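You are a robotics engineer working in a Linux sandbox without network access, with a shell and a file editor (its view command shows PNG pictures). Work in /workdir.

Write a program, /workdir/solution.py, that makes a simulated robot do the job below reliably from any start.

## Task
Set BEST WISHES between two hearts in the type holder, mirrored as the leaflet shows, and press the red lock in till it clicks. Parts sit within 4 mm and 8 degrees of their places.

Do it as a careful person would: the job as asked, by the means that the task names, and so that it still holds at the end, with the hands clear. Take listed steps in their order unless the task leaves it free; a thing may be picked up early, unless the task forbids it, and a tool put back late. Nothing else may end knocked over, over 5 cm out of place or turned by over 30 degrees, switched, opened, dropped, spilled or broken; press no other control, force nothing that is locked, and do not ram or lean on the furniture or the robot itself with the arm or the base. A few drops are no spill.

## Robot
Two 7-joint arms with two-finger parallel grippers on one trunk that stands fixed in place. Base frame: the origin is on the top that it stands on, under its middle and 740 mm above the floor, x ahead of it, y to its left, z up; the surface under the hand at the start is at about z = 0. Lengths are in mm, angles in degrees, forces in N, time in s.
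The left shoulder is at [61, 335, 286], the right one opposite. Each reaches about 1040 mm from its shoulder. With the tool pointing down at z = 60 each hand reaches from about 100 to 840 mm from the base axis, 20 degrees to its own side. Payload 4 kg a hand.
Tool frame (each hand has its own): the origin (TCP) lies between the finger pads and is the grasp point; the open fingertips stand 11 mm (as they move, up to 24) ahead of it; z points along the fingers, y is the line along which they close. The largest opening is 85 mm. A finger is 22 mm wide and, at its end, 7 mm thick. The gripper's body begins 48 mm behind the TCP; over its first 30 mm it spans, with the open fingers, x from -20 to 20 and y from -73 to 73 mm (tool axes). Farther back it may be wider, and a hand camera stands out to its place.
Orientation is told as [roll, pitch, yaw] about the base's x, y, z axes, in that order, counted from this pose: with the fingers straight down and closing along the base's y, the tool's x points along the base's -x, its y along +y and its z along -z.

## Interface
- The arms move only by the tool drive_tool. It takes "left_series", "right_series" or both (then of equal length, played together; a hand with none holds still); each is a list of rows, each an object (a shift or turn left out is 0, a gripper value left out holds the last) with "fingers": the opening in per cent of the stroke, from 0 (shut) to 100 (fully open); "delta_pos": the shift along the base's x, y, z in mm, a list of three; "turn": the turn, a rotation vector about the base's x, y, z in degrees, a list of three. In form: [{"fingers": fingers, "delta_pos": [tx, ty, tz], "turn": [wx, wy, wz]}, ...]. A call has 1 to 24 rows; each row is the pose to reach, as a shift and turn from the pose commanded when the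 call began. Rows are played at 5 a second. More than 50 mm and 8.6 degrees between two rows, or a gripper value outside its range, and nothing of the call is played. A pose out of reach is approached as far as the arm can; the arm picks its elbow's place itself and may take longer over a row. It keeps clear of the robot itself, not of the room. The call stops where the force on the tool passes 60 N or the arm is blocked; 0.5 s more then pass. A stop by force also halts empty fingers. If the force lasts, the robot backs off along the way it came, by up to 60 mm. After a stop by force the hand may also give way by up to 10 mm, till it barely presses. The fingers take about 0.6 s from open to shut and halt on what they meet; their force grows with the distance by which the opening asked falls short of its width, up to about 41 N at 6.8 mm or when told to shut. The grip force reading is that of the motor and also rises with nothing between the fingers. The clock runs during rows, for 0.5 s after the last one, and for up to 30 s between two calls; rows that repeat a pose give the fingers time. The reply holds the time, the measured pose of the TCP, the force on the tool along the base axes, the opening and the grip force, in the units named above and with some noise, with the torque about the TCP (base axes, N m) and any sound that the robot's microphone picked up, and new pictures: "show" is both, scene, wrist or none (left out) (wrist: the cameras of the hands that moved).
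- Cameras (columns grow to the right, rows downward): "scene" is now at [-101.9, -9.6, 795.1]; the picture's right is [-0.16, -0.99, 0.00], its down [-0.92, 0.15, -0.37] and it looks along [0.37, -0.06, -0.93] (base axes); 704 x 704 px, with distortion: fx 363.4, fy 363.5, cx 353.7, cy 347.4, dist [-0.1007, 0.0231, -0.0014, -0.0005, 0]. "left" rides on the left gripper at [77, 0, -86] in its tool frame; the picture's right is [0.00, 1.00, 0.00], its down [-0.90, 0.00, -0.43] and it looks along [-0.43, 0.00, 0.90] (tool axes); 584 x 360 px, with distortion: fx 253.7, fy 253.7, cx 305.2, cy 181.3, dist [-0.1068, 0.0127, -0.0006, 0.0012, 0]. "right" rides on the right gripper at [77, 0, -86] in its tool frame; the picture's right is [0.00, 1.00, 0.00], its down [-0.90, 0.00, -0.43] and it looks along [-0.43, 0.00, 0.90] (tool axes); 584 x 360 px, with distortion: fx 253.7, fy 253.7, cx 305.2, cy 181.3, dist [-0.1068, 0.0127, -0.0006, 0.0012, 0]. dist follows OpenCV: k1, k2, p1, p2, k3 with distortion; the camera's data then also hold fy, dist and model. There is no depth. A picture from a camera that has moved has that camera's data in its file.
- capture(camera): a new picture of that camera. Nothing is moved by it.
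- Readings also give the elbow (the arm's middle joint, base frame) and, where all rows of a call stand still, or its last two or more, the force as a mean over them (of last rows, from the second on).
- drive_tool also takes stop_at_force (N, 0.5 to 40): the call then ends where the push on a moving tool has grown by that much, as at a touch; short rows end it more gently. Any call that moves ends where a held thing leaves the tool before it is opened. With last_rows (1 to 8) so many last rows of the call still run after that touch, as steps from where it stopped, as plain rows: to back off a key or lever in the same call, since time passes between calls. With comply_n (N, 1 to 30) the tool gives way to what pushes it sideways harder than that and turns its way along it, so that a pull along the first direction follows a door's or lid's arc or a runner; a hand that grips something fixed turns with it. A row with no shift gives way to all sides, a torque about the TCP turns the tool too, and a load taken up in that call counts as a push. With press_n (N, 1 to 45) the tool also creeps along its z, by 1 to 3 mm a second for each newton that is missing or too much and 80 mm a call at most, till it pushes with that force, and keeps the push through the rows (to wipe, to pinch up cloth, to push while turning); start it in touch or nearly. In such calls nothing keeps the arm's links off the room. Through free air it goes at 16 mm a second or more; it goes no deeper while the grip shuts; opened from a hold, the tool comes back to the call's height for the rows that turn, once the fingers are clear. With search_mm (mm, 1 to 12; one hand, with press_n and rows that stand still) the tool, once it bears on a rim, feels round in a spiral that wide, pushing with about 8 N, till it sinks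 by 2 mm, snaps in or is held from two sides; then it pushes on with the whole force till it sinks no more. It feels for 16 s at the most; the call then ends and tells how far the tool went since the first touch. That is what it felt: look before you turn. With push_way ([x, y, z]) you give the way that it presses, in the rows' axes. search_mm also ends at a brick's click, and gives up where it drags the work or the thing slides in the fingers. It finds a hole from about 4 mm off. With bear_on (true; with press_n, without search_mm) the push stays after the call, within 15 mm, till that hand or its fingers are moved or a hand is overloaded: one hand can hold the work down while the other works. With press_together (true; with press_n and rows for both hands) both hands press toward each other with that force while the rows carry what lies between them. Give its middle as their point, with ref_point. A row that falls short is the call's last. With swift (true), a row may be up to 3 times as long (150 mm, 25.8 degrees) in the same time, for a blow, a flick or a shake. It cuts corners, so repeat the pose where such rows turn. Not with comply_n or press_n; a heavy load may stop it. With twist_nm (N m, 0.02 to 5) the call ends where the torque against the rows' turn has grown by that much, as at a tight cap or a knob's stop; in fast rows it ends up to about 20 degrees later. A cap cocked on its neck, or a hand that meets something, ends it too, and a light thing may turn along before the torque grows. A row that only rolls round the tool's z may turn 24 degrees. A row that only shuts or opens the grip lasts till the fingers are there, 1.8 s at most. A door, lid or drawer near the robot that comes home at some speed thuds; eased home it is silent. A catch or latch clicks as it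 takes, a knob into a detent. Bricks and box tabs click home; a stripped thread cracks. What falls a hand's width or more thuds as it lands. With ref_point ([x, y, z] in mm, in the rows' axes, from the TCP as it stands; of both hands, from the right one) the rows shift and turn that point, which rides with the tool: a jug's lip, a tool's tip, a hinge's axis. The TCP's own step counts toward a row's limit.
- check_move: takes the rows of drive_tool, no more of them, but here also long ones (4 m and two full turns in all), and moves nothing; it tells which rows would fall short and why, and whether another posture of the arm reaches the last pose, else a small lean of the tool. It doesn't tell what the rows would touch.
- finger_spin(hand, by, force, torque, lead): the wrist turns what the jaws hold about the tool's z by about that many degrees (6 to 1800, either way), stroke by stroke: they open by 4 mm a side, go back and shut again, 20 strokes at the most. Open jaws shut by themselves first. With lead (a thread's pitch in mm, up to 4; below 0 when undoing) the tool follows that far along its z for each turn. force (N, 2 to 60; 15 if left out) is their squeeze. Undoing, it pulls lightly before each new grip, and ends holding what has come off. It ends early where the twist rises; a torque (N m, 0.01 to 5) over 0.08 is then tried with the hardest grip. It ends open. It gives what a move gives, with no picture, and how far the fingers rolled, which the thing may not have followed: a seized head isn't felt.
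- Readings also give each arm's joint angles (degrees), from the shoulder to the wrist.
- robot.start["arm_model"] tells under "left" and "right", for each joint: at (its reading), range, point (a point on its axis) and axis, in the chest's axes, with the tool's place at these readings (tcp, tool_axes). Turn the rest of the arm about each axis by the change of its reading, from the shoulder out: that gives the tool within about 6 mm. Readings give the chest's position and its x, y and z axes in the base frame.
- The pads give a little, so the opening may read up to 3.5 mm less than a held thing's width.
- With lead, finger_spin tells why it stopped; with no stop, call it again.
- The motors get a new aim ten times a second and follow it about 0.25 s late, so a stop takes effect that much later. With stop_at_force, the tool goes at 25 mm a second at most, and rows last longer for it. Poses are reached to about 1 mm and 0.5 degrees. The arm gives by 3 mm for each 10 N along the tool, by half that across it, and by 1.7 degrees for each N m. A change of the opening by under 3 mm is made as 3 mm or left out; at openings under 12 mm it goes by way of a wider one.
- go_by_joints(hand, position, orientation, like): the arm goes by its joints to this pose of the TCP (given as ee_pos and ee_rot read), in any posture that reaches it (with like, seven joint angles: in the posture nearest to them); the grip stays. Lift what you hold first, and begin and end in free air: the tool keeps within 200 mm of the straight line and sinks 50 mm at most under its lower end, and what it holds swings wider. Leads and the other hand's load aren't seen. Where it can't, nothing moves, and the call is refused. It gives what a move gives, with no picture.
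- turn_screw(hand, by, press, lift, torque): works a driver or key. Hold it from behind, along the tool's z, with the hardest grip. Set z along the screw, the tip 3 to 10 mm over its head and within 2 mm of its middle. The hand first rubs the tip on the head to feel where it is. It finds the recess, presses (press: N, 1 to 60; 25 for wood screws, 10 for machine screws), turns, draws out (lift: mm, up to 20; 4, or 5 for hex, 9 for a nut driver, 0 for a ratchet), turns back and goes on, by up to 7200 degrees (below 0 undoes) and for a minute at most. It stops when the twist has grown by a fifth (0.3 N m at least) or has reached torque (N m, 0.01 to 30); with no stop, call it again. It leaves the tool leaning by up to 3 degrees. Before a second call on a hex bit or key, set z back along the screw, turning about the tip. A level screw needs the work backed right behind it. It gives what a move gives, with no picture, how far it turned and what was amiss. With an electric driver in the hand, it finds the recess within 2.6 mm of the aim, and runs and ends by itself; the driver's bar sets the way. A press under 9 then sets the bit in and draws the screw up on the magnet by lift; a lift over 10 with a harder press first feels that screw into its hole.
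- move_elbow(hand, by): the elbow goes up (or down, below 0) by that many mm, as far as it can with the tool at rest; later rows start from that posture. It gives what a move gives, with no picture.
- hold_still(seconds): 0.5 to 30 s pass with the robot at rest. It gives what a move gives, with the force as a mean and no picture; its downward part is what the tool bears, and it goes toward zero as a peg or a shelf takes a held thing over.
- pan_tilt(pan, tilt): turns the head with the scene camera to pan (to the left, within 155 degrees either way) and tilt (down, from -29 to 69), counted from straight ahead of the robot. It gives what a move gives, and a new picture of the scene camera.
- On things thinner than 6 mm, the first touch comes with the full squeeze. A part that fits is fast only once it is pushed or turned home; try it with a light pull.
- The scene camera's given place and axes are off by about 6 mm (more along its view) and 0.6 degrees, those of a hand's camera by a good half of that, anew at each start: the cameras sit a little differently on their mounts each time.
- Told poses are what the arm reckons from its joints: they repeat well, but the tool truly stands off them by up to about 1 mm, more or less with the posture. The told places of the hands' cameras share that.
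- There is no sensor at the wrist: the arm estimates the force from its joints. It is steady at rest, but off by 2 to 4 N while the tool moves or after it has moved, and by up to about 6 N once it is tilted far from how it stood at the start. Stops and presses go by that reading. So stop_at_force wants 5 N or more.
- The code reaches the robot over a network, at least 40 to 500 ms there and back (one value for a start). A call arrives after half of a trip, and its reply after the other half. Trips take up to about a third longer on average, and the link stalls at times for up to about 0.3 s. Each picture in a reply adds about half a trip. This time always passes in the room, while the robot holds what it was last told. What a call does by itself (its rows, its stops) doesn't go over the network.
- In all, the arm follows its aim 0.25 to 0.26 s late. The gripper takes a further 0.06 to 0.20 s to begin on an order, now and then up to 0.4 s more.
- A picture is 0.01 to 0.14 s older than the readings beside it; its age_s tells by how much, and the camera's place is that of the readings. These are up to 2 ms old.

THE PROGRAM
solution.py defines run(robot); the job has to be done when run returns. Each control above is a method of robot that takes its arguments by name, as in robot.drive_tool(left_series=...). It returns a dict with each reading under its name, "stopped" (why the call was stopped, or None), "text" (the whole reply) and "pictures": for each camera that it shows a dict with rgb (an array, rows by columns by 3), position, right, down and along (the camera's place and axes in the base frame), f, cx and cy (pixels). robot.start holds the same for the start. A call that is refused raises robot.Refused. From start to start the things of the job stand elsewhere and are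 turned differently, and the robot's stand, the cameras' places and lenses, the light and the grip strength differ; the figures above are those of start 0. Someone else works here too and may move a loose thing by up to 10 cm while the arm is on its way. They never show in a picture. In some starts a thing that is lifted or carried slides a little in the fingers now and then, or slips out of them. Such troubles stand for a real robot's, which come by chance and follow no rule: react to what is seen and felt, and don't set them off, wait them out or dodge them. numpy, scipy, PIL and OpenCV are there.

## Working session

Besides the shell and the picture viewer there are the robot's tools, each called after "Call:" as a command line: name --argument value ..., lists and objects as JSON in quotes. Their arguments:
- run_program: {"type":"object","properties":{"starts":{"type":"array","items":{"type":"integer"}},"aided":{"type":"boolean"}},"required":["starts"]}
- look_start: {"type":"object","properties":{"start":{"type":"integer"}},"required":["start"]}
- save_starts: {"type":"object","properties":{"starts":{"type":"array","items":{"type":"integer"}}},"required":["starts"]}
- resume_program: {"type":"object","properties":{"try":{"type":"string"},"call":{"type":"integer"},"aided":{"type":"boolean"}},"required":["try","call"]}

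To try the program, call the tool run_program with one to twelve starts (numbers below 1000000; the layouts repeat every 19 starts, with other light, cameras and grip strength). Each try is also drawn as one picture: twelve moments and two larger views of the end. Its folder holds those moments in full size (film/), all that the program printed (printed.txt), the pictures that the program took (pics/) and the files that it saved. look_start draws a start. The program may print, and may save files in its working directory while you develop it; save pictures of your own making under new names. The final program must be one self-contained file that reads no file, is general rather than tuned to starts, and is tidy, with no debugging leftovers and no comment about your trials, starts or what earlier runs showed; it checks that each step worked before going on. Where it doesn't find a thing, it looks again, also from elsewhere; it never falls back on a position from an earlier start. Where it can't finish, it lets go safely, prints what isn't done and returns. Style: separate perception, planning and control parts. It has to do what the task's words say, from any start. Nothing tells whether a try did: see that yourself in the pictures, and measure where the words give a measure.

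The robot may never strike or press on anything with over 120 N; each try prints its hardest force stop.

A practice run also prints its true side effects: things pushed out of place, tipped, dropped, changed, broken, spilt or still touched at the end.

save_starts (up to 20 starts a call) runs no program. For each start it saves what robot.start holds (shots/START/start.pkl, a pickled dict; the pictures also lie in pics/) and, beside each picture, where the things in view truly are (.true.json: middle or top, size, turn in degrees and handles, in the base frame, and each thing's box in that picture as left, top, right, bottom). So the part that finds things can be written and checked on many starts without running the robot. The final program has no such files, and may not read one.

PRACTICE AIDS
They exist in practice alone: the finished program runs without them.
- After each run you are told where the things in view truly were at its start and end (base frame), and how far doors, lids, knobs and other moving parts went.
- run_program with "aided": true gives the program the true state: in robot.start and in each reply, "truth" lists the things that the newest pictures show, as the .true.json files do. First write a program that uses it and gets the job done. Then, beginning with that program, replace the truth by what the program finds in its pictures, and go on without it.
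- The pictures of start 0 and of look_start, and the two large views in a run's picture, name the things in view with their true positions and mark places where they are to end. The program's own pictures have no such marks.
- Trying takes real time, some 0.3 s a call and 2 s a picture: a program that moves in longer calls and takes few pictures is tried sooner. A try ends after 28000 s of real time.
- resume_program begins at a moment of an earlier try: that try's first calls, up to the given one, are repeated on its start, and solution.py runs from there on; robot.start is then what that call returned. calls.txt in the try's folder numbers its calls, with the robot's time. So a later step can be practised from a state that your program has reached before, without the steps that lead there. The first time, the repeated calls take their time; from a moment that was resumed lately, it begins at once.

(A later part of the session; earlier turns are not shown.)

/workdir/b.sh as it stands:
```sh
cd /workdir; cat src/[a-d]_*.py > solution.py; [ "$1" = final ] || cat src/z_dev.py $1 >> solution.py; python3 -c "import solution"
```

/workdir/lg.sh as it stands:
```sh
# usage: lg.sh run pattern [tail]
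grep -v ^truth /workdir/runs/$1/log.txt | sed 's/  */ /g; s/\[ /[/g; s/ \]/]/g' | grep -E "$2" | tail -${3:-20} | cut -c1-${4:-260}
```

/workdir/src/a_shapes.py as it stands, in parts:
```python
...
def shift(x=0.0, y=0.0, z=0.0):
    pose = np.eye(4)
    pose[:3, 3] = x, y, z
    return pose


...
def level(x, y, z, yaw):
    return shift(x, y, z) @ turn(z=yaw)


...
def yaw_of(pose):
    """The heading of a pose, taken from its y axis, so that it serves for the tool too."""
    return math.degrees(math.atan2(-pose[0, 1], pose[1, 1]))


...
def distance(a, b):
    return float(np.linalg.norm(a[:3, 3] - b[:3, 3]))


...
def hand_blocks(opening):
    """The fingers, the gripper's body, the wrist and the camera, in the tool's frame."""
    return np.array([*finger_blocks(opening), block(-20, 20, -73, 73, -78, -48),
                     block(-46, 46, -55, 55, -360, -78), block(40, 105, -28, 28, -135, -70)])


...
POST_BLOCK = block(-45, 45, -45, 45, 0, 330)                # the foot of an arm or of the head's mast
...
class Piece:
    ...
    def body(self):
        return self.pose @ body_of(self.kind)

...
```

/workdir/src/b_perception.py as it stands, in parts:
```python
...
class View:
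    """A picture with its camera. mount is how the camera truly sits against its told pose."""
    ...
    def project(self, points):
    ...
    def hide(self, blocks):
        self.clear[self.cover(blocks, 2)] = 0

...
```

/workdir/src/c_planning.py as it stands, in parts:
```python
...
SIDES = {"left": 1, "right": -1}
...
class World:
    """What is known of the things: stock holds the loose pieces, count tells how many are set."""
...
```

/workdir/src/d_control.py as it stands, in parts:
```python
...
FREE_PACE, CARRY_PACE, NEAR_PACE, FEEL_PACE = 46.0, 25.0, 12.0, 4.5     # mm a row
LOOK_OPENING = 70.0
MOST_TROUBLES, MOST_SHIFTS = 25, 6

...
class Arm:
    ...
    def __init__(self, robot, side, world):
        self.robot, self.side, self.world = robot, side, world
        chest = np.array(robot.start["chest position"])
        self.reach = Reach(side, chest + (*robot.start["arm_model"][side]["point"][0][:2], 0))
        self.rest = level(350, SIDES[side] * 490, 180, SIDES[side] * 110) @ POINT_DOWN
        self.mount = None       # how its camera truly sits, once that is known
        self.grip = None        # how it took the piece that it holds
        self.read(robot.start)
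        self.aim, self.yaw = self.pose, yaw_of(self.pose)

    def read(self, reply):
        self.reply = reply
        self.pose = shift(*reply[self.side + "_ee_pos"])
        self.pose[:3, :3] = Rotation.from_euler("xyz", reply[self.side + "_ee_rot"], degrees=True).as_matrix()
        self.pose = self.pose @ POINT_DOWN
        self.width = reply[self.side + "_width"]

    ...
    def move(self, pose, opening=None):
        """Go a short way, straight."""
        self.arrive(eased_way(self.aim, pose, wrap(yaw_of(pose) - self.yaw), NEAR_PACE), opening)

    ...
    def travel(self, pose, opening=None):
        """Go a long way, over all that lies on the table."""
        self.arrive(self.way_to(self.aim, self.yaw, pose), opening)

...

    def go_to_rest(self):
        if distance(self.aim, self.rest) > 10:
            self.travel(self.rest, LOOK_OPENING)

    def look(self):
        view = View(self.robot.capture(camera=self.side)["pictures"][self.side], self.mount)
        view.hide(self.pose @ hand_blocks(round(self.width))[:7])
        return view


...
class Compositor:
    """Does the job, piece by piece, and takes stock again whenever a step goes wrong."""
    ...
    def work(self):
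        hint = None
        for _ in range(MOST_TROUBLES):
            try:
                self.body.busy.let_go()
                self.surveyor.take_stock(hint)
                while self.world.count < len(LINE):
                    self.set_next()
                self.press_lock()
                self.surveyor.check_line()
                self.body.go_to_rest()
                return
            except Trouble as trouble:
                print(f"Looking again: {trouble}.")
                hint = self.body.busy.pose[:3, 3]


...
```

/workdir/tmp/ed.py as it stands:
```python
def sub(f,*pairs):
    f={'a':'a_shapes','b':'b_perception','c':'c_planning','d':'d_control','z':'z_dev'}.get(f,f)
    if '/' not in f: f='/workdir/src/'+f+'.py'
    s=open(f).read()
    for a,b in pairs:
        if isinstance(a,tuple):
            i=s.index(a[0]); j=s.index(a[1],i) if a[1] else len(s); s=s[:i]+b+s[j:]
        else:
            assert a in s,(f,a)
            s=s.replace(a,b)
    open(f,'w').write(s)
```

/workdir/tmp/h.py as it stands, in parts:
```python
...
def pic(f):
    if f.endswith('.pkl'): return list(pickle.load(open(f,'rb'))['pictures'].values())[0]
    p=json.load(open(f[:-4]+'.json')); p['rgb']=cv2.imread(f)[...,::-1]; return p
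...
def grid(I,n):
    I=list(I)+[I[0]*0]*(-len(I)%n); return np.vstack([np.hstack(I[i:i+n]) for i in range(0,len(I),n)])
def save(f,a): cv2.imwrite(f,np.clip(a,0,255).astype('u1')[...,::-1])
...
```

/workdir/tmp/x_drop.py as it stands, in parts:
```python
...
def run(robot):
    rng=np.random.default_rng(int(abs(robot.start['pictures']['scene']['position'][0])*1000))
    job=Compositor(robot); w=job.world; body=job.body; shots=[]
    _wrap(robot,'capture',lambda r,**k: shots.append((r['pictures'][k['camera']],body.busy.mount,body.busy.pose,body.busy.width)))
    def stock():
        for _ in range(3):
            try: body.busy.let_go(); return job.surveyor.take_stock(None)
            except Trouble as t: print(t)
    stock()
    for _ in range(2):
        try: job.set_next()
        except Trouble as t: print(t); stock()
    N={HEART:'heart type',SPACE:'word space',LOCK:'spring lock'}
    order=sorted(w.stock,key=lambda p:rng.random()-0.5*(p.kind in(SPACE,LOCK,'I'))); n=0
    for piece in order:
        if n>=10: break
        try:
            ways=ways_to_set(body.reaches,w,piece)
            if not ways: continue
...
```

Call:
run_program --starts '[2,3,5,8,12,18]' --aided true

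```text
start 2: the program ran to its end; ended at 225 s after 198 calls; force stops 0; side effects: none; picture: runs/011_start2/film.png
truly, at the start (base frame, mm): type holder middle [277.0, 31.0, 11.0], turned -123.0 degrees; heart type middle [319.0, -199.0, 18.0], turned -87.0 degrees; letter b type middle [368.0, 354.0, 18.0], turned -87.0 degrees; letter e type middle [320.0, -303.0, 18.0], turned -90.0 degrees; letter s type middle [374.0, 302.0, 18.0], turned -78.0 degrees; letter t type middle [320.0, -251.0, 18.0], turned -92.0 degrees; word space middle [361.0, 406.0, 16.0], turned -80.0 degrees; letter w type middle [439.0, 258.0, 18.0], turned -87.0 degrees; letter i type middle [260.0, -356.0, 18.0], turned -90.0 degrees; letter s type middle [421.0, 413.0, 18.0], turned -78.0 degrees; letter h type middle [260.0, -252.0, 18.0], turned -92.0 degrees; letter e type middle [433.0, 309.0, 18.0], turned -80.0 degrees; letter s type middle [259.0, -200.0, 18.0], turned -94.0 degrees; heart type middle [380.0, 251.0, 18.0], turned -83.0 degrees; spring lock middle [320.0, -355.0, 22.0], turned -90.0 degrees; leaflet middle [591.0, -53.0, 133.0], turned -96.0 degrees
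truly, at the end (base frame, mm): type holder middle [277.0, 31.0, 11.0], turned -123.0 degrees; heart type middle [319.0, -199.0, 18.0], turned -87.0 degrees; letter b type middle [368.0, 354.0, 18.0], turned -87.0 degrees; letter e type middle [320.0, -303.0, 18.0], turned -90.0 degrees; letter s type middle [374.0, 302.0, 18.0], turned -78.0 degrees; letter t type middle [320.0, -251.0, 18.0], turned -92.0 degrees; word space middle [361.0, 406.0, 16.0], turned -80.0 degrees; letter w type middle [439.0, 258.0, 18.0], turned -87.0 degrees; letter i type middle [260.0, -356.0, 18.0], turned -90.0 degrees; letter s type middle [421.0, 413.0, 18.0], turned -78.0 degrees; letter h type middle [260.0, -252.0, 18.0], turned -92.0 degrees; letter e type middle [433.0, 309.0, 18.0], turned -80.0 degrees; letter s type middle [259.0, -200.0, 18.0], turned -94.0 degrees; heart type middle [380.0, 251.0, 18.0], turned -83.0 degrees; spring lock middle [320.0, -355.0, 22.0], turned -90.0 degrees; letter o type middle [260.0, -304.0, 18.0], turned -92.0 degrees
[0 t=25] the left camera's views of the holder do not agree
[0 t=49] the left camera's views of the holder do not agree
[0 t=74] the left camera's views of the holder do not agree
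[0 t=74] no heart is to be seen
[0 t=98] the left camera's views of the holder do not agree
[0 t=123] the left camera's views of the holder do not agree
[0 t=147] the left camera's views of the holder do not agree
[0 t=147] no heart is to be seen
[0 t=172] the left camera's views of the holder do not agree
[0 t=196] the left camera's views of the holder do not agree
[0 t=221] the left camera's views of the holder do not agree

start 3: the program ran to its end; ended at 601 s after 329 calls; force stops 0; side effects: none; picture: runs/011_start3/film.png
truly, at the start (base frame, mm): type holder middle [324.0, -29.0, 11.0], turned -41.0 degrees; heart type middle [367.0, -230.0, 18.0], turned -82.0 degrees; letter b type middle [277.0, 301.0, 18.0], turned -93.0 degrees; letter e type middle [376.0, -334.0, 18.0], turned -85.0 degrees; letter s type middle [278.0, 249.0, 18.0], turned -84.0 degrees; letter t type middle [372.0, -282.0, 18.0], turned -87.0 degrees; word space middle [276.0, 353.0, 16.0], turned -86.0 degrees; letter w type middle [338.0, 198.0, 18.0], turned -93.0 degrees; letter i type middle [321.0, -391.0, 18.0], turned -85.0 degrees; letter s type middle [336.0, 354.0, 18.0], turned -84.0 degrees; letter h type middle [312.0, -287.0, 18.0], turned -87.0 degrees; letter e type middle [338.0, 250.0, 18.0], turned -86.0 degrees; letter s type middle [307.0, -235.0, 18.0], turned -89.0 degrees; heart type middle [278.0, 197.0, 18.0], turned -89.0 degrees; spring lock middle [381.0, -385.0, 22.0], turned -85.0 degrees; letter a type middle [337.0, 302.0, 18.0], turned -84.0 degrees
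truly, at the end (base frame, mm): type holder middle [324.0, -29.0, 11.0], turned -40.0 degrees; heart type middle [354.0, -238.0, 18.0], turned -75.0 degrees; letter b type middle [359.0, -109.0, 24.0], turned -41.0 degrees; letter e type middle [376.0, -334.0, 18.0], turned -85.0 degrees; letter s type middle [267.0, 235.0, 18.0], turned -81.0 degrees; letter t type middle [285.0, -47.0, 23.0], turned -122.0 degrees; word space middle [276.0, 353.0, 16.0], turned -86.0 degrees; letter w type middle [338.0, 198.0, 18.0], turned -93.0 degrees; letter i type middle [322.0, -305.0, 11.0], turned -43.0 degrees; letter s type middle [329.0, 232.0, 13.0], turned 134.0 degrees; letter h type middle [311.0, -282.0, 18.0], turned -77.0 degrees; letter e type middle [425.0, 262.0, 6.0], turned -110.0 degrees; letter s type middle [334.0, -270.0, 17.0], turned -31.0 degrees; heart type middle [372.0, -120.0, 24.0], turned -40.0 degrees; spring lock middle [351.0, -318.0, 22.0], turned -121.0 degrees; type case middle [307.0, 276.0, 6.0], turned -89.0 degrees
lock 4 0 [6.0, 38.0] | I 4 90 [6.0, 15.0] | [2 t=253] the fingers met something on their way down
O 4 0 [6.0, 29.0] | E 4 90 [0.0, 12.0] | [2 t=344] the fingers met something on their way down
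E 4 0 [6.0, 29.0] | T 4 90 [12.0, 33.0] | heart 4 0 [6.0, 29.0] | S 4 90 [6.0, 27.0] | S 4 0 [6.0, 29.0] | S 4 90 [6.0, 19.0] |

start 5: the program ran to its end; ended at 235 s after 177 calls; force stops 0; side effects: none; picture: runs/011_start5/film.png
truly, at the start (base frame, mm): type holder middle [363.0, -79.0, 11.0], turned 178.0 degrees; heart type middle [295.0, -244.0, 18.0], turned -58.0 degrees; letter b type middle [331.0, 189.0, 18.0], turned -110.0 degrees; letter e type middle [345.0, -335.0, 18.0], turned -61.0 degrees; letter s type middle [317.0, 139.0, 18.0], turned -101.0 degrees; letter t type middle [320.0, -290.0, 18.0], turned -63.0 degrees; word space middle [345.0, 239.0, 16.0], turned -103.0 degrees; letter w type middle [360.0, 72.0, 18.0], turned -110.0 degrees; letter i type middle [318.0, -410.0, 18.0], turned -61.0 degrees; letter s type middle [402.0, 222.0, 18.0], turned -101.0 degrees; letter h type middle [267.0, -319.0, 18.0], turned -63.0 degrees; letter e type middle [374.0, 122.0, 18.0], turned -103.0 degrees; letter s type middle [242.0, -273.0, 18.0], turned -65.0 degrees; heart type middle [302.0, 88.0, 18.0], turned -106.0 degrees; spring lock middle [370.0, -381.0, 22.0], turned -61.0 degrees; letter a type middle [388.0, 172.0, 18.0], turned -101.0 degrees
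truly, at the end (base frame, mm): type holder middle [363.0, -79.0, 11.0], turned 178.0 degrees; heart type middle [295.0, -244.0, 18.0], turned -58.0 degrees; letter b type middle [331.0, 189.0, 18.0], turned -110.0 degrees; letter e type middle [345.0, -335.0, 18.0], turned -61.0 degrees; letter s type middle [317.0, 139.0, 18.0], turned -101.0 degrees; letter t type middle [320.0, -290.0, 18.0], turned -63.0 degrees; word space middle [345.0, 239.0, 16.0], turned -103.0 degrees; letter w type middle [360.0, 72.0, 18.0], turned -110.0 degrees; letter i type middle [318.0, -410.0, 18.0], turned -61.0 degrees; letter s type middle [402.0, 222.0, 18.0], turned -101.0 degrees; letter h type middle [267.0, -319.0, 18.0], turned -63.0 degrees; letter e type middle [374.0, 122.0, 18.0], turned -103.0 degrees; letter s type middle [242.0, -273.0, 18.0], turned -65.0 degrees; heart type middle [302.0, 88.0, 18.0], turned -106.0 degrees; spring lock middle [370.0, -381.0, 22.0], turned -61.0 degrees; type case middle [352.0, 155.0, 6.0], turned -106.0 degrees
[0 t=56] the right camera's views of the holder do not agree
[0 t=78] the right camera's views of the holder do not agree
[0 t=100] the right camera's views of the holder do not agree
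[0 t=100] no heart is to be seen
[0 t=122] the right camera's views of the holder do not agree
[0 t=143] the right camera's views of the holder do not agree
[0 t=165] the right camera's views of the holder do not agree
[0 t=165] no heart is to be seen
[0 t=187] the right camera's views of the holder do not agree
[0 t=208] the right camera's views of the holder do not agree
[0 t=230] the right camera's views of the holder do not agree

start 8: the program ran to its end; ended at 114 s after 164 calls; force stops 0; side effects: none; picture: runs/011_start8/film.png
truly, at the start (base frame, mm): type holder middle [272.0, 73.0, 11.0], turned -25.0 degrees; heart type middle [342.0, -155.0, 18.0], turned -86.0 degrees; letter b type middle [441.0, 379.0, 18.0], turned -95.0 degrees; letter e type middle [343.0, -259.0, 18.0], turned -89.0 degrees; letter s type middle [440.0, 327.0, 18.0], turned -86.0 degrees; letter t type middle [342.0, -207.0, 18.0], turned -91.0 degrees; word space middle [442.0, 431.0, 16.0], turned -88.0 degrees; letter w type middle [499.0, 274.0, 18.0], turned -95.0 degrees; letter i type middle [283.0, -312.0, 18.0], turned -89.0 degrees; letter s type middle [502.0, 430.0, 18.0], turned -86.0 degrees; letter h type middle [282.0, -208.0, 18.0], turned -91.0 degrees; letter e type middle [500.0, 326.0, 18.0], turned -88.0 degrees; letter s type middle [282.0, -156.0, 18.0], turned -93.0 degrees; heart type middle [439.0, 275.0, 18.0], turned -91.0 degrees; spring lock middle [343.0, -311.0, 22.0], turned -89.0 degrees; letter a type middle [501.0, 378.0, 18.0], turned -86.0 degrees
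truly, at the end (base frame, mm): type holder middle [272.0, 73.0, 11.0], turned -25.0 degrees; heart type middle [342.0, -155.0, 18.0], turned -86.0 degrees; letter b type middle [441.0, 379.0, 18.0], turned -95.0 degrees; letter e type middle [343.0, -259.0, 18.0], turned -89.0 degrees; letter s type middle [440.0, 327.0, 18.0], turned -86.0 degrees; letter t type middle [342.0, -207.0, 18.0], turned -91.0 degrees; word space middle [442.0, 431.0, 16.0], turned -88.0 degrees; letter w type middle [499.0, 274.0, 18.0], turned -95.0 degrees; letter i type middle [283.0, -312.0, 18.0], turned -89.0 degrees; letter s type middle [502.0, 430.0, 18.0], turned -86.0 degrees; letter h type middle [282.0, -208.0, 18.0], turned -91.0 degrees; letter e type middle [500.0, 326.0, 18.0], turned -88.0 degrees; letter s type middle [282.0, -156.0, 18.0], turned -93.0 degrees; heart type middle [439.0, 275.0, 18.0], turned -91.0 degrees; spring lock middle [343.0, -311.0, 22.0], turned -89.0 degrees; letter a type middle [501.0, 378.0, 18.0], turned -86.0 degrees
[0 t=5] the left camera's views of the holder do not agree
[0 t=5] the left camera's views of the holder do not agree
[0 t=5] the left camera's views of the holder do not agree
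[0 t=5] no heart is to be seen
[0 t=5] the left camera's views of the holder do not agree
[0 t=5] the left camera's views of the holder do not agree
[0 t=5] the left camera's views of the holder do not agree
[0 t=5] no heart is to be seen
[0 t=5] the left camera's views of the holder do not agree
[0 t=5] the left camera's views of the holder do not agree
[0 t=5] the left camera's views of the holder do not agree

start 12: the program ran to its end; ended at 568 s after 321 calls; force stops 0; side effects: none; picture: runs/011_start12/film.png
truly, at the start (base frame, mm): type holder middle [348.0, -63.0, 11.0], turned 178.0 degrees; heart type middle [334.0, -259.0, 18.0], turned -73.0 degrees; letter b type middle [277.0, 229.0, 18.0], turned -60.0 degrees; letter e type middle [360.0, -360.0, 18.0], turned -76.0 degrees; letter s type middle [306.0, 186.0, 18.0], turned -51.0 degrees; letter t type middle [347.0, -310.0, 18.0], turned -78.0 degrees; word space middle [249.0, 272.0, 16.0], turned -53.0 degrees; letter w type middle [385.0, 176.0, 18.0], turned -60.0 degrees; letter i type middle [315.0, -425.0, 18.0], turned -76.0 degrees; letter s type middle [298.0, 306.0, 18.0], turned -51.0 degrees; letter h type middle [289.0, -325.0, 18.0], turned -78.0 degrees; letter e type middle [356.0, 219.0, 18.0], turned -53.0 degrees; letter s type middle [276.0, -274.0, 18.0], turned -80.0 degrees; heart type middle [335.0, 143.0, 18.0], turned -56.0 degrees; spring lock middle [373.0, -410.0, 22.0], turned -76.0 degrees; type case middle [325.0, -342.0, 6.0], turned -76.0 degrees
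truly, at the end (base frame, mm): type holder middle [348.0, -64.0, 11.0], turned 178.0 degrees; heart type middle [407.0, -267.0, 11.0], turned -79.0 degrees; letter b type middle [270.0, -23.0, 24.0], turned 178.0 degrees; letter e type middle [343.0, -10.0, 27.0], turned -97.0 degrees; letter s type middle [306.0, 186.0, 18.0], turned -51.0 degrees; letter t type middle [351.0, -256.0, 14.0], turned 15.0 degrees; word space middle [284.0, 291.0, 12.0], turned -169.0 degrees; letter w type middle [385.0, 176.0, 18.0], turned -60.0 degrees; letter i type middle [315.0, -425.0, 18.0], turned -76.0 degrees; letter s type middle [332.0, 207.0, 17.0], turned -37.0 degrees; letter h type middle [289.0, -325.0, 18.0], turned -78.0 degrees; letter e type middle [356.0, 219.0, 18.0], turned -53.0 degrees; letter s type middle [303.0, -203.0, 7.0], turned 110.0 degrees; heart type middle [254.0, -22.0, 24.0], turned 178.0 degrees; spring lock middle [326.0, -393.0, 22.0], turned -76.0 degrees; type case middle [325.0, -342.0, 6.0], turned -76.0 degrees
lock 4 0 [6.0, 38.0] | [2 t=209] the fingers met something on their way down
I 4 0 [6.0, 29.0] | heart 4 90 [0.0, 21.0] | E 4 90 [21.0, 33.0] | S 4 90 [6.0, 27.0] | word  4 90 [6.0, 17.0] | [2 t=414] the fingers met something on their way down
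E 4 0 [6.0, 29.0] | [2 t=450] the fingers met something on their way down
S 4 0 [6.0, 29.0] | T 4 90 [6.0, 21.0] | S 4 90 [0.0, 13.0] |

start 18: the program ran to its end; ended at 618 s after 347 calls; force stops 0; side effects: none; picture: runs/011_start18/film.png
truly, at the start (base frame, mm): type holder middle [279.0, -26.0, 11.0], turned -82.0 degrees; heart type middle [255.0, -250.0, 18.0], turned -59.0 degrees; letter b type middle [391.0, 296.0, 18.0], turned -104.0 degrees; letter e type middle [304.0, -342.0, 18.0], turned -62.0 degrees; letter s type middle [382.0, 244.0, 18.0], turned -95.0 degrees; letter t type middle [279.0, -296.0, 18.0], turned -64.0 degrees; word space middle [400.0, 347.0, 16.0], turned -97.0 degrees; letter w type middle [432.0, 183.0, 18.0], turned -104.0 degrees; letter i type middle [275.0, -416.0, 18.0], turned -62.0 degrees; letter s type middle [459.0, 337.0, 18.0], turned -95.0 degrees; letter h type middle [226.0, -324.0, 18.0], turned -64.0 degrees; letter e type middle [441.0, 234.0, 18.0], turned -97.0 degrees; letter s type middle [202.0, -279.0, 18.0], turned -66.0 degrees; heart type middle [373.0, 193.0, 18.0], turned -100.0 degrees; spring lock middle [328.0, -388.0, 22.0], turned -62.0 degrees; leaflet middle [548.0, -110.0, 133.0], turned -94.0 degrees
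truly, at the end (base frame, mm): type holder middle [352.0, -55.0, 11.0], turned -83.0 degrees; heart type middle [345.0, -213.0, 11.0], turned -50.0 degrees; letter b type middle [324.0, -137.0, 24.0], turned -83.0 degrees; letter e type middle [302.0, -280.0, 20.0], turned -62.0 degrees; letter s type middle [356.0, 118.0, 7.0], turned 92.0 degrees; letter t type middle [271.0, -341.0, 14.0], turned -170.0 degrees; word space middle [382.0, 273.0, 12.0], turned -25.0 degrees; letter w type middle [432.0, 183.0, 18.0], turned -104.0 degrees; letter i type middle [275.0, -416.0, 18.0], turned -62.0 degrees; letter s type middle [476.0, 277.0, 18.0], turned -94.0 degrees; letter h type middle [368.0, -76.0, 8.0], turned -128.0 degrees; letter e type middle [441.0, 234.0, 18.0], turned -97.0 degrees; letter s type middle [281.0, -294.0, 18.0], turned -71.0 degrees; heart type middle [326.0, -154.0, 24.0], turned -83.0 degrees; spring lock middle [300.0, -399.0, 16.0], turned -9.0 degrees; leaflet middle [548.0, -110.0, 133.0], turned -94.0 degrees
[0 t=37] the left camera's views of the holder do not agree
word  4 90 [6.0, 17.0] | S 4 90 [0.0, 13.0] | T 2 90 [6.0, 21.0] | S 4 0 [6.0, 29.0] | heart 4 90 [0.0, 21.0] | S 4 0 [6.0, 29.0] | [2 t=454] the fingers met something on their way down
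A 4 0 [6.0, 29.0] | lock 4 90 [6.0, 26.0] | E 4 16 [6.0, 34.0] | H 4 90 [0.0, 16.0] |
```

```bash
cd /workdir; for r in 2 8; do sh lg.sh 011_start$r '' 900 250 | head -14 | grep -v look; echo; done; sh lg.sh 011_start5 '' 900 250 | sed -n '14,32p' | grep -v "^ look"; for r in 3 12 18; do sh lg.sh 011_start$r '' 900 130 | grep -B1 "fingers met" | grep feel; done
```

```text
 5.1 l arrive<travel<go_to_rest 22 [350. 489.9 179.8 109.9] err [0. -0.1 -0.2] F [1. -0.9 -1.5] w 70.4 j [16 80 129 120 -60 117 -175] 
 10.2 r arrive<travel<go_to_rest 22 [349.9 -489.8 179.7 -110.] err [-0.1 0.2 -0.3] F [1. -0.3 -0.3] w 70.0 j [-33 13 -5 118 2 49 97] 
 spot [241.19 52.78 0. -123.]

 5.2 l arrive<travel<go_to_rest 22 [350. 490. 179.9 110.1] err [0. 0. -0.1] F [0.2 -1.3 0.9] w 70.4 j [93 -33 100 120 38 60 58] 
 10.4 r arrive<travel<go_to_rest 22 [349.7 -490.2 179.5 -109.9] err [-0.3 -0.2 -0.5] F [-0.8 0.9 0.3] w 70.0 j [-15 13 17 119 -5 49 104] 
 spot [263.04 33.08 0. -27.]

 49.9 l arrive<travel<go_to_rest 31 [349.7 489.8 179.9 110.] err [-0.3 -0.2 -0.1] F [1.2 1. 1.2] w 70.4 j [-36 13 -8 118 2 49 96] 
 55.6 r arrive<travel<look_from 22 [324.8 -40. 75.1 -1.8] err [0.42 -0.17 0.1] F [-1.6 -3. 1.6] w 70.0 j [94 82 105 116 -76 100 -157] 
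 CANNOT right look_from<calibrate<take_stock [(array([363., -71., 110., -92.]), 0.37)] 
 CANNOT right look_from<calibrate<take_stock [(array([363., -71., 110., -117.]), 0.37)] 
 CANNOT right look_from<calibrate<take_stock [(array([363., -71., 110., -67.]), 0.46)] 
 CANNOT right look_from<calibrate<take_stock [(array([363., -71., 110., -137.]), 0.37)] 
 CANNOT right look_from<calibrate<take_stock [(array([363., -71., 110., -47.]), 0.58)] 
 CANNOT right look_from<calibrate<take_stock [(array([404., -42., 75., 178.]), 0.36)] 
 CANNOT right look_from<calibrate<take_stock [(array([404., -42., 75., 153.]), 0.43)] 
 CANNOT right look_from<calibrate<take_stock [(array([404., -42., 75., -157.]), 0.36)] 
 CANNOT right look_from<calibrate<take_stock [(array([404., -42., 75., 133.]), 0.55)] 
 CANNOT right look_from<calibrate<take_stock [(array([404., -42., 75., -137.]), 0.36)] 
 CANNOT right look_from<calibrate<take_stock [(array([365., -6., 80., 88.]), 0.87)] 
 CANNOT right look_from<calibrate<take_stock [(array([365., -6., 80., 113.]), 0.72)] 
 CANNOT right look_from<calibrate<take_stock [(array([365., -6., 80., 133.]), 0.6)] 
TROUBLE 0 the right camera's views of the holder do not agree
 66.4 r arrive<travel<go_to_rest 22 [349.7 -490.2 180. -109.7] err [-0.3 -0.2 0.] F [0.2 0.2 0.7] w 70.0 j [16 80 129 120 -60 117 -175] 
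 spot [366.04 -28.38 0. 177.]
 252.9 r feel_to<take<pick 15 [317.1 -336.7 60.7 -95.3] err [1.33 0.24 20.7] F [-2. -0.6 0.9] w 35.6 j [-46 42 -63 138 65 41 16] {
 343.6 r feel_to<take<pick 14 [375.3 -328.1 61. 94.8] err [0.45 0.04 21.] F [-0.8 0.3 1.6] w 35.6 j [-24 32 -32 129 36 28 -122] {'
 209.1 r feel_to<take<pick 14 [312.7 -417.7 46.9 -75.6] err [0.23 0.96 6.9] F [-1.8 1.4 1.9] w 36.0 j [-59 41 -56 137 66 36 54] {'
 414.2 r feel_to<take<pick 15 [353.3 223.7 50. -52.9] err [0.64 0.09 10.] F [-0.9 -2.5 1.5] w 36.0 j [44 65 -45 61 43 69 42] {'sto
 450.5 r feel_to<take<pick 15 [302.7 190.2 49.6 -50.4] err [-0.03 0.67 9.6] F [0.4 -0.4 3.7] w 36.0 j [47 57 -37 77 37 58 40] {'st
 453.7 l feel_to<take<pick 15 [451.4 287.8 51.7 85.3] err [1.59 -0.69 11.7] F [0.2 -1.3 1.9] w 36.0 j [-14 38 -29 116 33 34 57] {'
```

```bash
cd /workdir && python3 - <<'E'
import pickle,numpy as np
for i in range(19):
    s=pickle.load(open(f'shots/{i}/start.pkl','rb'))
    print(i,*[f"{np.round(s[k+'_ee_pos']).astype(int).tolist()} {np.round(s[k+'_ee_rot']).astype(int).tolist()[2]} {np.round(s[k+'_joint angles']).astype(int).tolist()} e{round(s[k+'_elbow'][2])}".replace(', ',',') for k in ('left','right')])
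E
```

```text
0 [444,120,283] 0 [7,22,-31,87,12,74,141] e677 [470,-273,340] 0 [-38,31,-76,82,30,90,143] e649
1 [440,133,244] 0 [4,23,-34,94,14,67,140] e674 [433,-328,286] 0 [-53,41,-94,97,41,87,135] e607
2 [526,358,240] 0 [36,37,68,89,-35,78,-145] e619 [443,-123,244] 0 [2,25,-38,92,16,68,136] e668
3 [486,243,241] 0 [-17,26,-42,93,18,68,151] e665 [491,-233,315] 0 [-27,32,-67,81,29,86,141] e646
4 [452,80,304] 0 [20,23,-20,79,8,79,141] e673 [459,-290,257] 0 [-43,42,-86,96,42,83,132] e603
5 [434,152,256] 0 [-3,22,-40,95,15,69,140] e678 [510,-341,250] 0 [37,31,61,91,-28,75,-152] e645
6 [445,114,269] 0 [10,23,-27,88,11,72,141] e675 [488,-240,288] 0 [-27,31,-62,86,27,80,143] e651
7 [404,220,344] 0 [-36,18,-72,91,18,84,143] e687 [433,-154,255] 0 [-2,21,-37,95,14,68,141] e679
8 [400,369,337] 0 [114,-44,68,98,41,99,135] e591 [366,-86,335] 0 [24,12,-18,88,4,80,138] e698
9 [445,314,311] 0 [-49,38,-92,92,39,90,137] e619 [441,-130,325] 0 [0,21,-40,82,14,82,140] e680
10 [494,226,290] 0 [-27,36,-71,84,34,84,136] e629 [501,-209,289] 0 [-18,31,-55,82,25,80,142] e649
11 [435,150,291] 0 [-1,20,-37,90,12,74,143] e683 [481,-254,324] 0 [-33,33,-74,82,32,88,140] e642
12 [445,114,297] 0 [1,24,-42,84,16,78,136] e671 [406,-216,282] 0 [-33,22,-70,99,22,74,138] e677
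13 [428,169,332] 0 [-13,19,-52,86,15,82,141] e685 [515,-348,288] 0 [36,30,63,85,-26,81,-153] e649
14 [448,107,282] 0 [8,24,-32,85,13,75,138] e673 [461,-288,320] 0 [-42,35,-83,87,34,88,140] e636
15 [506,418,317] 0 [29,29,66,81,-27,86,-144] e649 [372,-55,319] 0 [32,16,-12,86,3,78,135] e692
16 [459,291,242] 0 [-42,37,-78,98,38,76,137] e624 [448,-105,249] 0 [10,25,-30,89,13,69,138] e669
17 [479,430,274] 0 [27,25,60,92,-22,76,-144] e664 [376,13,259] 0 [47,24,0,85,0,71,133] e671
18 [430,164,294] 0 [-2,18,-35,91,11,74,145] e688 [425,-177,313] 0 [-12,18,-46,90,13,78,144] e689
```

```bash
cd /workdir && cat > tmp/x_post.py <<'E'
def run(robot):
    job=Compositor(robot)
    for arm in job.body.arms:
        g=SIDES[arm.side]
        for pos in ([350,g*490,330],[300,g*300,400],[350,g*100,330],[250,g*150,400]):
            try:
                r=robot.go_by_joints(hand=arm.side,position=pos,orientation=[0,0,g*110],like=[-33,13,-5,118,2,49,97])
                print(arm.side,pos,r['time'],r[arm.side+'_joint angles'],r[arm.side+'_ee_pos'],r[arm.side+'_ee_rot'],[l for l in r["text"].split("\n") if not l.startswith(_STD)]); break
            except robot.Refused as e: print(arm.side,pos,e)
E
sh b.sh tmp/x_post.py
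```

```text
(no output)
```

Call:
run_program --starts '[8,15]' --aided true

```text
start 8: the program ran to its end; ended at 11 s after 2 calls; force stops 0; side effects: none; picture: runs/012_start8/film.png
truly, at the start (base frame, mm): type holder middle [272.0, 73.0, 11.0], turned -25.0 degrees; heart type middle [342.0, -155.0, 18.0], turned -86.0 degrees; letter b type middle [441.0, 379.0, 18.0], turned -95.0 degrees; letter e type middle [343.0, -259.0, 18.0], turned -89.0 degrees; letter s type middle [440.0, 327.0, 18.0], turned -86.0 degrees; letter t type middle [342.0, -207.0, 18.0], turned -91.0 degrees; word space middle [442.0, 431.0, 16.0], turned -88.0 degrees; letter w type middle [499.0, 274.0, 18.0], turned -95.0 degrees; letter i type middle [283.0, -312.0, 18.0], turned -89.0 degrees; letter s type middle [502.0, 430.0, 18.0], turned -86.0 degrees; letter h type middle [282.0, -208.0, 18.0], turned -91.0 degrees; letter e type middle [500.0, 326.0, 18.0], turned -88.0 degrees; letter s type middle [282.0, -156.0, 18.0], turned -93.0 degrees; heart type middle [439.0, 275.0, 18.0], turned -91.0 degrees; spring lock middle [343.0, -311.0, 22.0], turned -89.0 degrees; letter a type middle [501.0, 378.0, 18.0], turned -86.0 degrees
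truly, at the end (base frame, mm): type holder middle [272.0, 73.0, 11.0], turned -25.0 degrees; heart type middle [342.0, -155.0, 18.0], turned -86.0 degrees; letter b type middle [441.0, 379.0, 18.0], turned -95.0 degrees; letter e type middle [343.0, -259.0, 18.0], turned -89.0 degrees; letter s type middle [440.0, 327.0, 18.0], turned -86.0 degrees; letter t type middle [342.0, -207.0, 18.0], turned -91.0 degrees; word space middle [442.0, 431.0, 16.0], turned -88.0 degrees; letter w type middle [499.0, 274.0, 18.0], turned -95.0 degrees; letter i type middle [283.0, -312.0, 18.0], turned -89.0 degrees; letter s type middle [502.0, 430.0, 18.0], turned -86.0 degrees; letter h type middle [282.0, -208.0, 18.0], turned -91.0 degrees; letter e type middle [500.0, 326.0, 18.0], turned -88.0 degrees; letter s type middle [282.0, -156.0, 18.0], turned -93.0 degrees; heart type middle [439.0, 275.0, 18.0], turned -91.0 degrees; spring lock middle [343.0, -311.0, 22.0], turned -89.0 degrees; letter a type middle [501.0, 378.0, 18.0], turned -86.0 degrees
left [350, 490, 330] 7.3 [-29.8, 3.4, -0.6, 98.8, 0.0, 77.9, 99.2] [349.7, 490.4, 330.0] [0.1, 0.1, 110.0] []
right [350, -490, 330] 10.8 [-22.1, 3.1, 7.5, 99.0, -0.5, 77.9, 99.7] [350.0, -490.2, 330.2] [0.0, 0.1, -110.1] []

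start 15: the program ran to its end; ended at 17 s after 2 calls; force stops 0; side effects: none; picture: runs/012_start15/film.png
truly, at the start (base frame, mm): type holder middle [368.0, 30.0, 11.0], turned -106.0 degrees; heart type middle [385.0, -168.0, 18.0], turned -82.0 degrees; letter b type middle [286.0, 358.0, 18.0], turned -90.0 degrees; letter e type middle [395.0, -272.0, 18.0], turned -85.0 degrees; letter s type middle [290.0, 306.0, 18.0], turned -81.0 degrees; letter t type middle [390.0, -220.0, 18.0], turned -87.0 degrees; word space middle [283.0, 410.0, 16.0], turned -83.0 degrees; letter w type middle [353.0, 258.0, 18.0], turned -90.0 degrees; letter i type middle [339.0, -329.0, 18.0], turned -85.0 degrees; letter s type middle [343.0, 414.0, 18.0], turned -81.0 degrees; letter h type middle [330.0, -225.0, 18.0], turned -87.0 degrees; letter e type middle [350.0, 310.0, 18.0], turned -83.0 degrees; letter s type middle [326.0, -173.0, 18.0], turned -89.0 degrees; heart type middle [294.0, 254.0, 18.0], turned -86.0 degrees; spring lock middle [399.0, -323.0, 22.0], turned -85.0 degrees; letter a type middle [346.0, 362.0, 18.0], turned -81.0 degrees
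truly, at the end (base frame, mm): type holder middle [368.0, 30.0, 11.0], turned -106.0 degrees; heart type middle [385.0, -168.0, 18.0], turned -82.0 degrees; letter b type middle [286.0, 358.0, 18.0], turned -90.0 degrees; letter e type middle [395.0, -272.0, 18.0], turned -85.0 degrees; letter s type middle [290.0, 306.0, 18.0], turned -81.0 degrees; letter t type middle [390.0, -220.0, 18.0], turned -87.0 degrees; word space middle [283.0, 410.0, 16.0], turned -83.0 degrees; letter w type middle [353.0, 258.0, 18.0], turned -90.0 degrees; letter i type middle [339.0, -329.0, 18.0], turned -85.0 degrees; letter s type middle [343.0, 414.0, 18.0], turned -81.0 degrees; letter h type middle [330.0, -225.0, 18.0], turned -87.0 degrees; letter e type middle [350.0, 310.0, 18.0], turned -83.0 degrees; letter s type middle [326.0, -173.0, 18.0], turned -89.0 degrees; heart type middle [294.0, 254.0, 18.0], turned -86.0 degrees; spring lock middle [399.0, -323.0, 22.0], turned -85.0 degrees; letter a type middle [346.0, 362.0, 18.0], turned -81.0 degrees
left [350, 490, 330] 12.9 [-25.8, 3.2, 3.7, 99.1, -0.3, 77.7, 99.3] [350.2, 490.3, 329.6] [-0.1, 0.1, 110.2] []
right [350, -490, 330] 16.6 [-23.9, 3.0, 5.8, 99.3, -0.6, 77.6, 100.1] [349.6, -490.1, 329.8] [0.2, 0.2, -109.8] []
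```

```bash
cd /workdir && python3 - <<'E'
exec(open('tmp/ed.py').read())
sub('d',("level(350, SIDES[side] * 490, 180,","level(350, SIDES[side] * 490, 340,"),
("LOOK_OPENING = 70.0","LOOK_OPENING = 70.0\nREST_POSTURE = [-29, 3, 0, 97, 0, 80, 100]                             # joint angles, with the elbow up"),
(('''    def go_to_rest(self):
        if distance(self.aim''','    def look(self)'),'''    def unwind(self):
        """Rise over everything, and go to the resting place by the joints."""
        if self.aim[2, 3] < self.rest[2, 3] - 5:
            self.move(shift(z=self.rest[2, 3] - self.aim[2, 3]) @ self.aim)
        self.read(self.robot.go_by_joints(hand=self.side, position=self.rest[:3, 3].tolist(),
                                          orientation=[0, 0, yaw_of(self.rest)], like=REST_POSTURE))
        self.aim, self.yaw = self.pose, yaw_of(self.pose)

    def go_to_rest(self):
        if distance(self.aim, self.rest) > 10:
            self.travel(self.rest, LOOK_OPENING)
        if np.abs(np.subtract(self.reply[self.side + "_joint angles"], REST_POSTURE)).max() > 30:
            self.unwind()

'''),
('''        hint = None
''','''        hint = None
        for arm in self.body.arms:
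            arm.unwind()
'''))
sub('tmp/x_drop.py',("    stock()\n    for _ in range(2)","    for a in body.arms: a.unwind()\n    stock()\n    for _ in range(2)"))
E
cat >> tmp/h.py <<'E'
def drop_files(): return sorted(glob.glob('/workdir/runs/*/D*.pkl'))
def load_drop(f):
    d=pickle.load(open(f,'rb')); V=[]
    for p,m,tool,w in d['shots']:
        v=View(p,m); v.hide(tool@hand_blocks(round(w))[:7]); V.append(v)
    w=World([POST_BLOCK,shift(60,330)@POST_BLOCK,shift(60,-330)@POST_BLOCK],d['holder'],d['leaflet'],d['cases'],[Piece(*s) for s in d['stock']],d['count'])
    return d,V,w
def crop(v,pt,img=None,r=40,s=2.5):
    c=v.project(pt); M=np.array([[-s,0,s*(c[0]+r)],[0,-s,s*(c[1]+r)]])
    return cv2.warpAffine(v.rgb if img is None else img,M,(int(2*r*s),)*2,flags=cv2.INTER_CUBIC),M
E
cat > tmp/q3.py <<'E'
from h import *
I=[]
F=drop_files()
for i in map(int,sys.argv[1:]):
    d,V,w=load_drop(F[i]); print(i,d['kind'],d['t']['tilt'],d['t']['foot_top_z'])
    I+=[255*np.clip(crop(v,d['t']['centre'],r=36)[0]/255,0,1)**0.75 for v in (V[1:]*4)[:4]]
save('tmp/a.png',grid(I,8))
E
python3 tmp/q3.py 1 3 5 7 12 13 15 18 20 27 28 29
```

```text
1 I 0 [6.0, 29.0]
3 E 90 [21.0, 33.0]
5 word space 90 [6.0, 17.0]
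7 S 0 [6.0, 29.0]
12 T 90 [6.0, 21.0]
13 S 0 [6.0, 29.0]
15 S 0 [6.0, 29.0]
18 E 16 [6.0, 34.0]
20 lock 0 [6.0, 38.0]
27 S 90 [6.0, 27.0]
28 S 0 [6.0, 29.0]
29 S 90 [6.0, 19.0]
```

View /workdir/tmp/a.png

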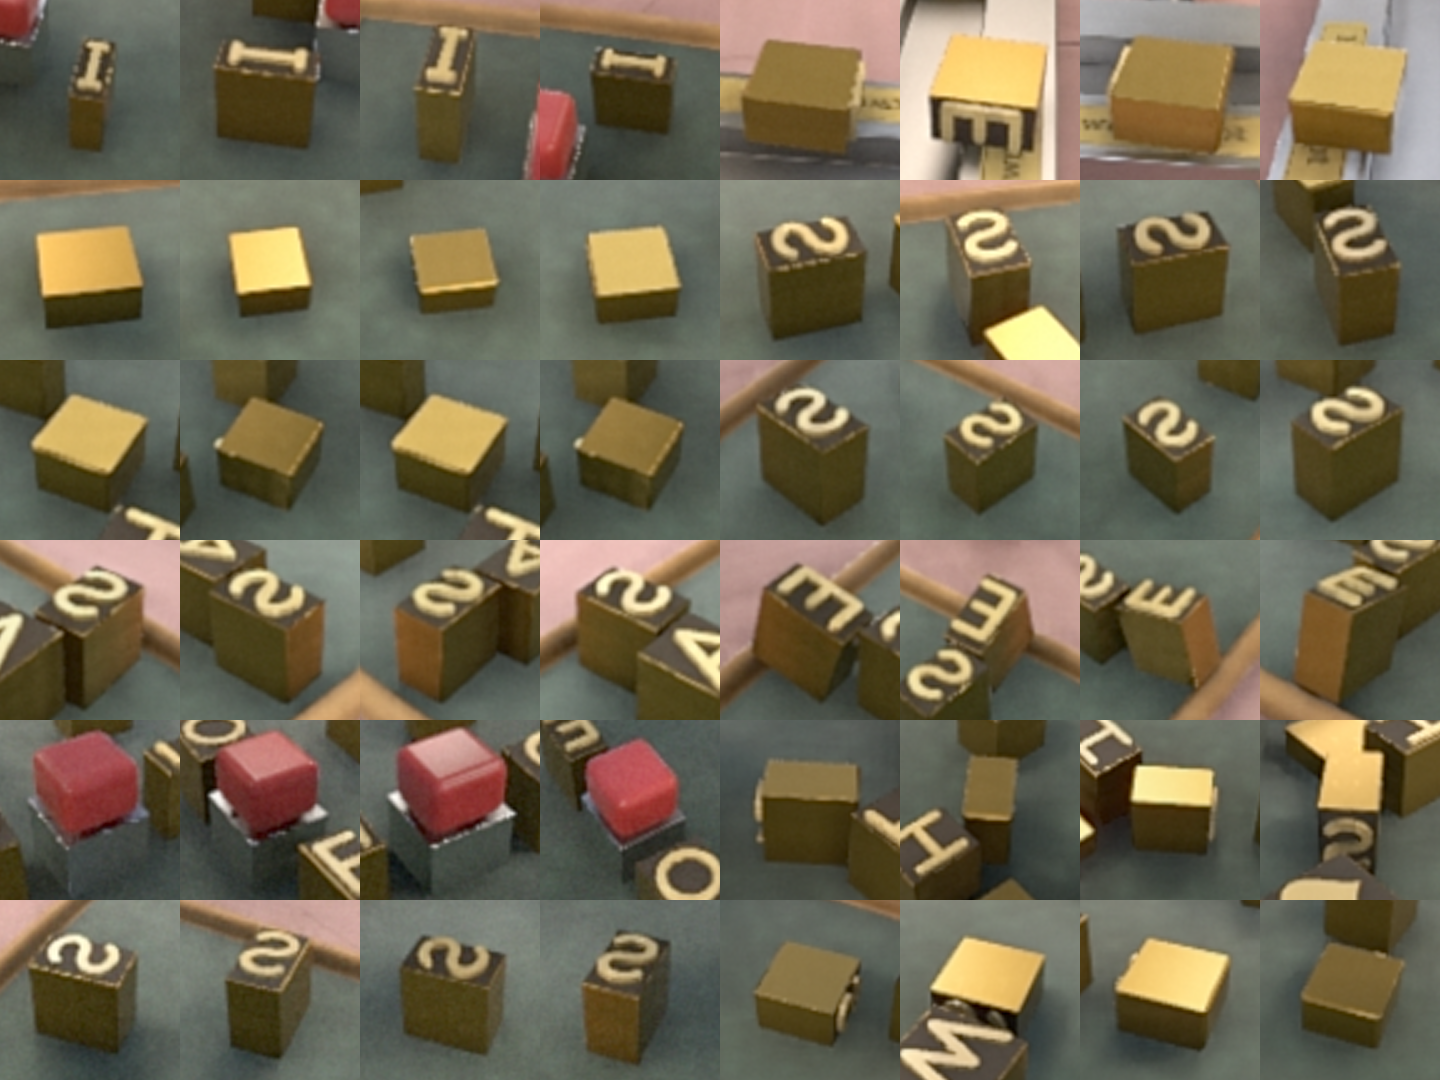

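```bash
cd /workdir && cat > tmp/q4.py <<'E'
from h import *
I=[]
F=drop_files()
for a in sys.argv[1:]:
    i,j=map(int,a.split(':'))
    d,V,w=load_drop(F[i]); v=V[j]
    r,g,b=cv2.split(cv2.GaussianBlur(v.rgb,(0,0),0.8))
    m1=(g-b)/(g+b+10); m2=(r-g)/(r+g+10)
    cm=lambda m:cv2.applyColorMap(np.clip((m+0.1)/0.6*255,0,255).astype('u1'),cv2.COLORMAP_TURBO)[...,::-1].astype('f4')
    I+=[crop(v,d['t']['centre'],x,r=40,s=2)[0] for x in (v.rgb,cm(m1),cm(m2))]
a=grid(I,9); bar=cv2.applyColorMap(np.tile(np.linspace(0,255,a.shape[1]).astype('u1'),(14,1)),cv2.COLORMAP_TURBO)[...,::-1].copy(); bar[:,::240]=255
save('tmp/a.png',np.vstack([a,bar]))
E
python3 - <<'E'
import glob,pickle
for i,f in enumerate(sorted(glob.glob('/workdir/runs/*/D*.pkl'))):
    d=pickle.load(open(f,'rb')); print(i,d['kind'][:5],d['t']['tilt'],d['t']['foot_top_z'][0],end=' | ')
E
python3 tmp/q4.py 2:1 2:2 2:3 4:1 4:2 4:3 9:2 14:1 14:3 17:1 17:2 19:2 21:2 23:1 25:2
```

```text
0 lock 0 6.0 | 1 I 0 6.0 | 2 heart 90 0.0 | 3 E 90 21.0 | 4 S 90 6.0 | 5 word  90 6.0 | 6 E 0 6.0 | 7 S 0 6.0 | 8 T 90 6.0 | 9 S 90 0.0 | 10 word  90 6.0 | 11 S 90 0.0 | 12 T 90 6.0 | 13 S 0 6.0 | 14 heart 90 0.0 | 15 S 0 6.0 | 16 A 0 6.0 | 17 lock 90 6.0 | 18 E 16 6.0 | 19 H 90 0.0 | 20 lock 0 6.0 | 21 I 90 6.0 | 22 O 0 6.0 | 23 E 90 0.0 | 24 E 0 6.0 | 25 T 90 12.0 | 26 heart 0 6.0 | 27 S 90 6.0 | 28 S 0 6.0 | 29 S 90 6.0 | 
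```

View /workdir/tmp/a.png

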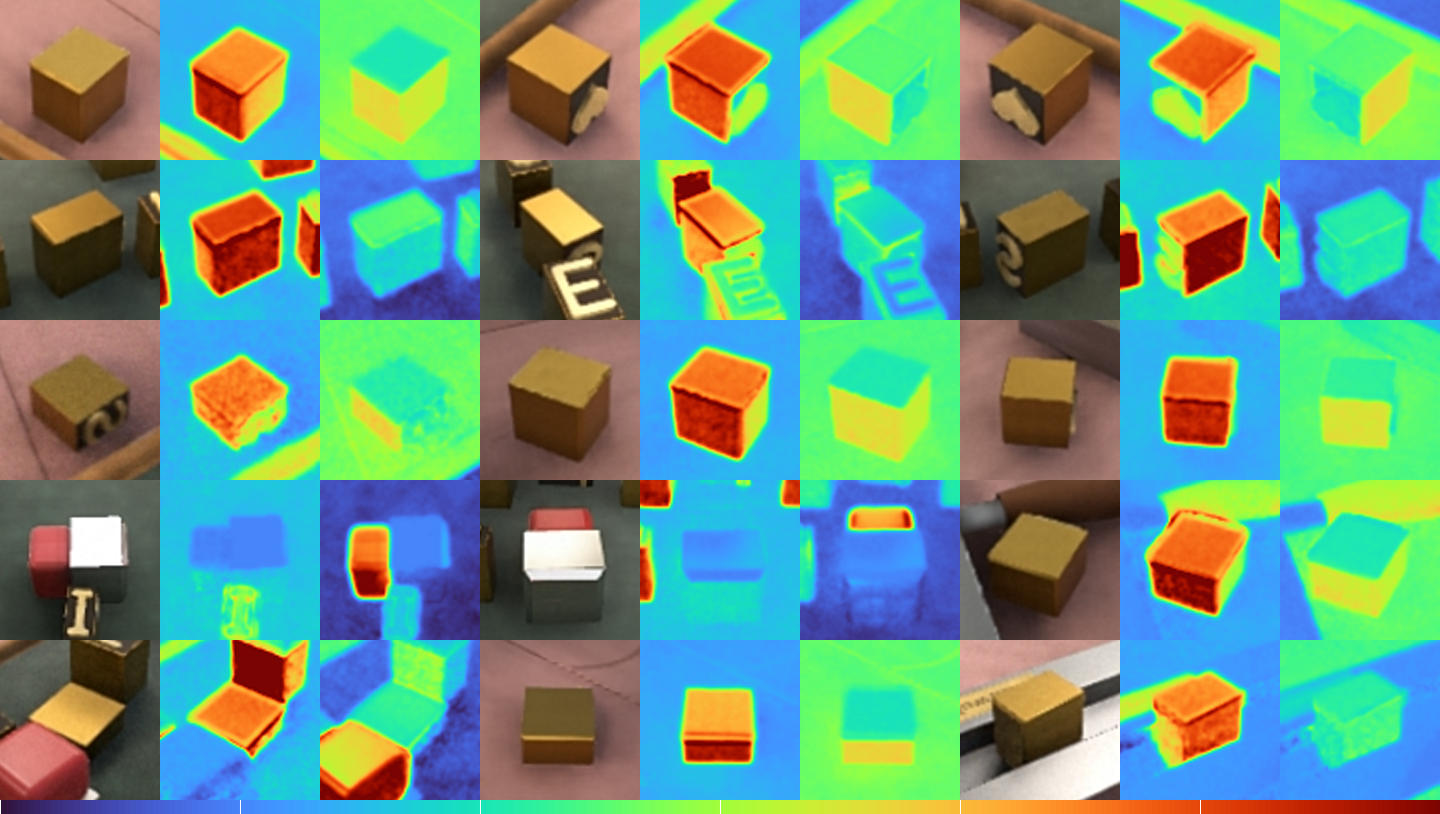

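```bash
cd /workdir && cat > tmp/q5.py <<'E'
from h import *
o=[]
for f in sorted(glob.glob('shots/*/pics/000_[lr]*.png')):
    a=pic(f)['rgb'][::3,::3].reshape(-1,3).astype(float); r,g,b=a.T
    m=(r-g>0.08*(r+g))&(g-b<0.1*(g+b))&(g>50)
    r,g,b=np.median(a[m],0); o.append([(g-b)/(g+b),(r-g)/(r+g),g,m.mean()])
o=np.array(o); print(np.percentile(o,[0,10,50,90,100],axis=0).round(3).tolist())
E
python3 tmp/q5.py
```

```text
[[-0.02, 0.109, 97.0, 0.34], [-0.001, 0.13, 126.7, 0.411], [0.022, 0.149, 139.5, 0.473], [0.037, 0.164, 159.2, 0.542], [0.051, 0.172, 176.0, 0.65]]
```

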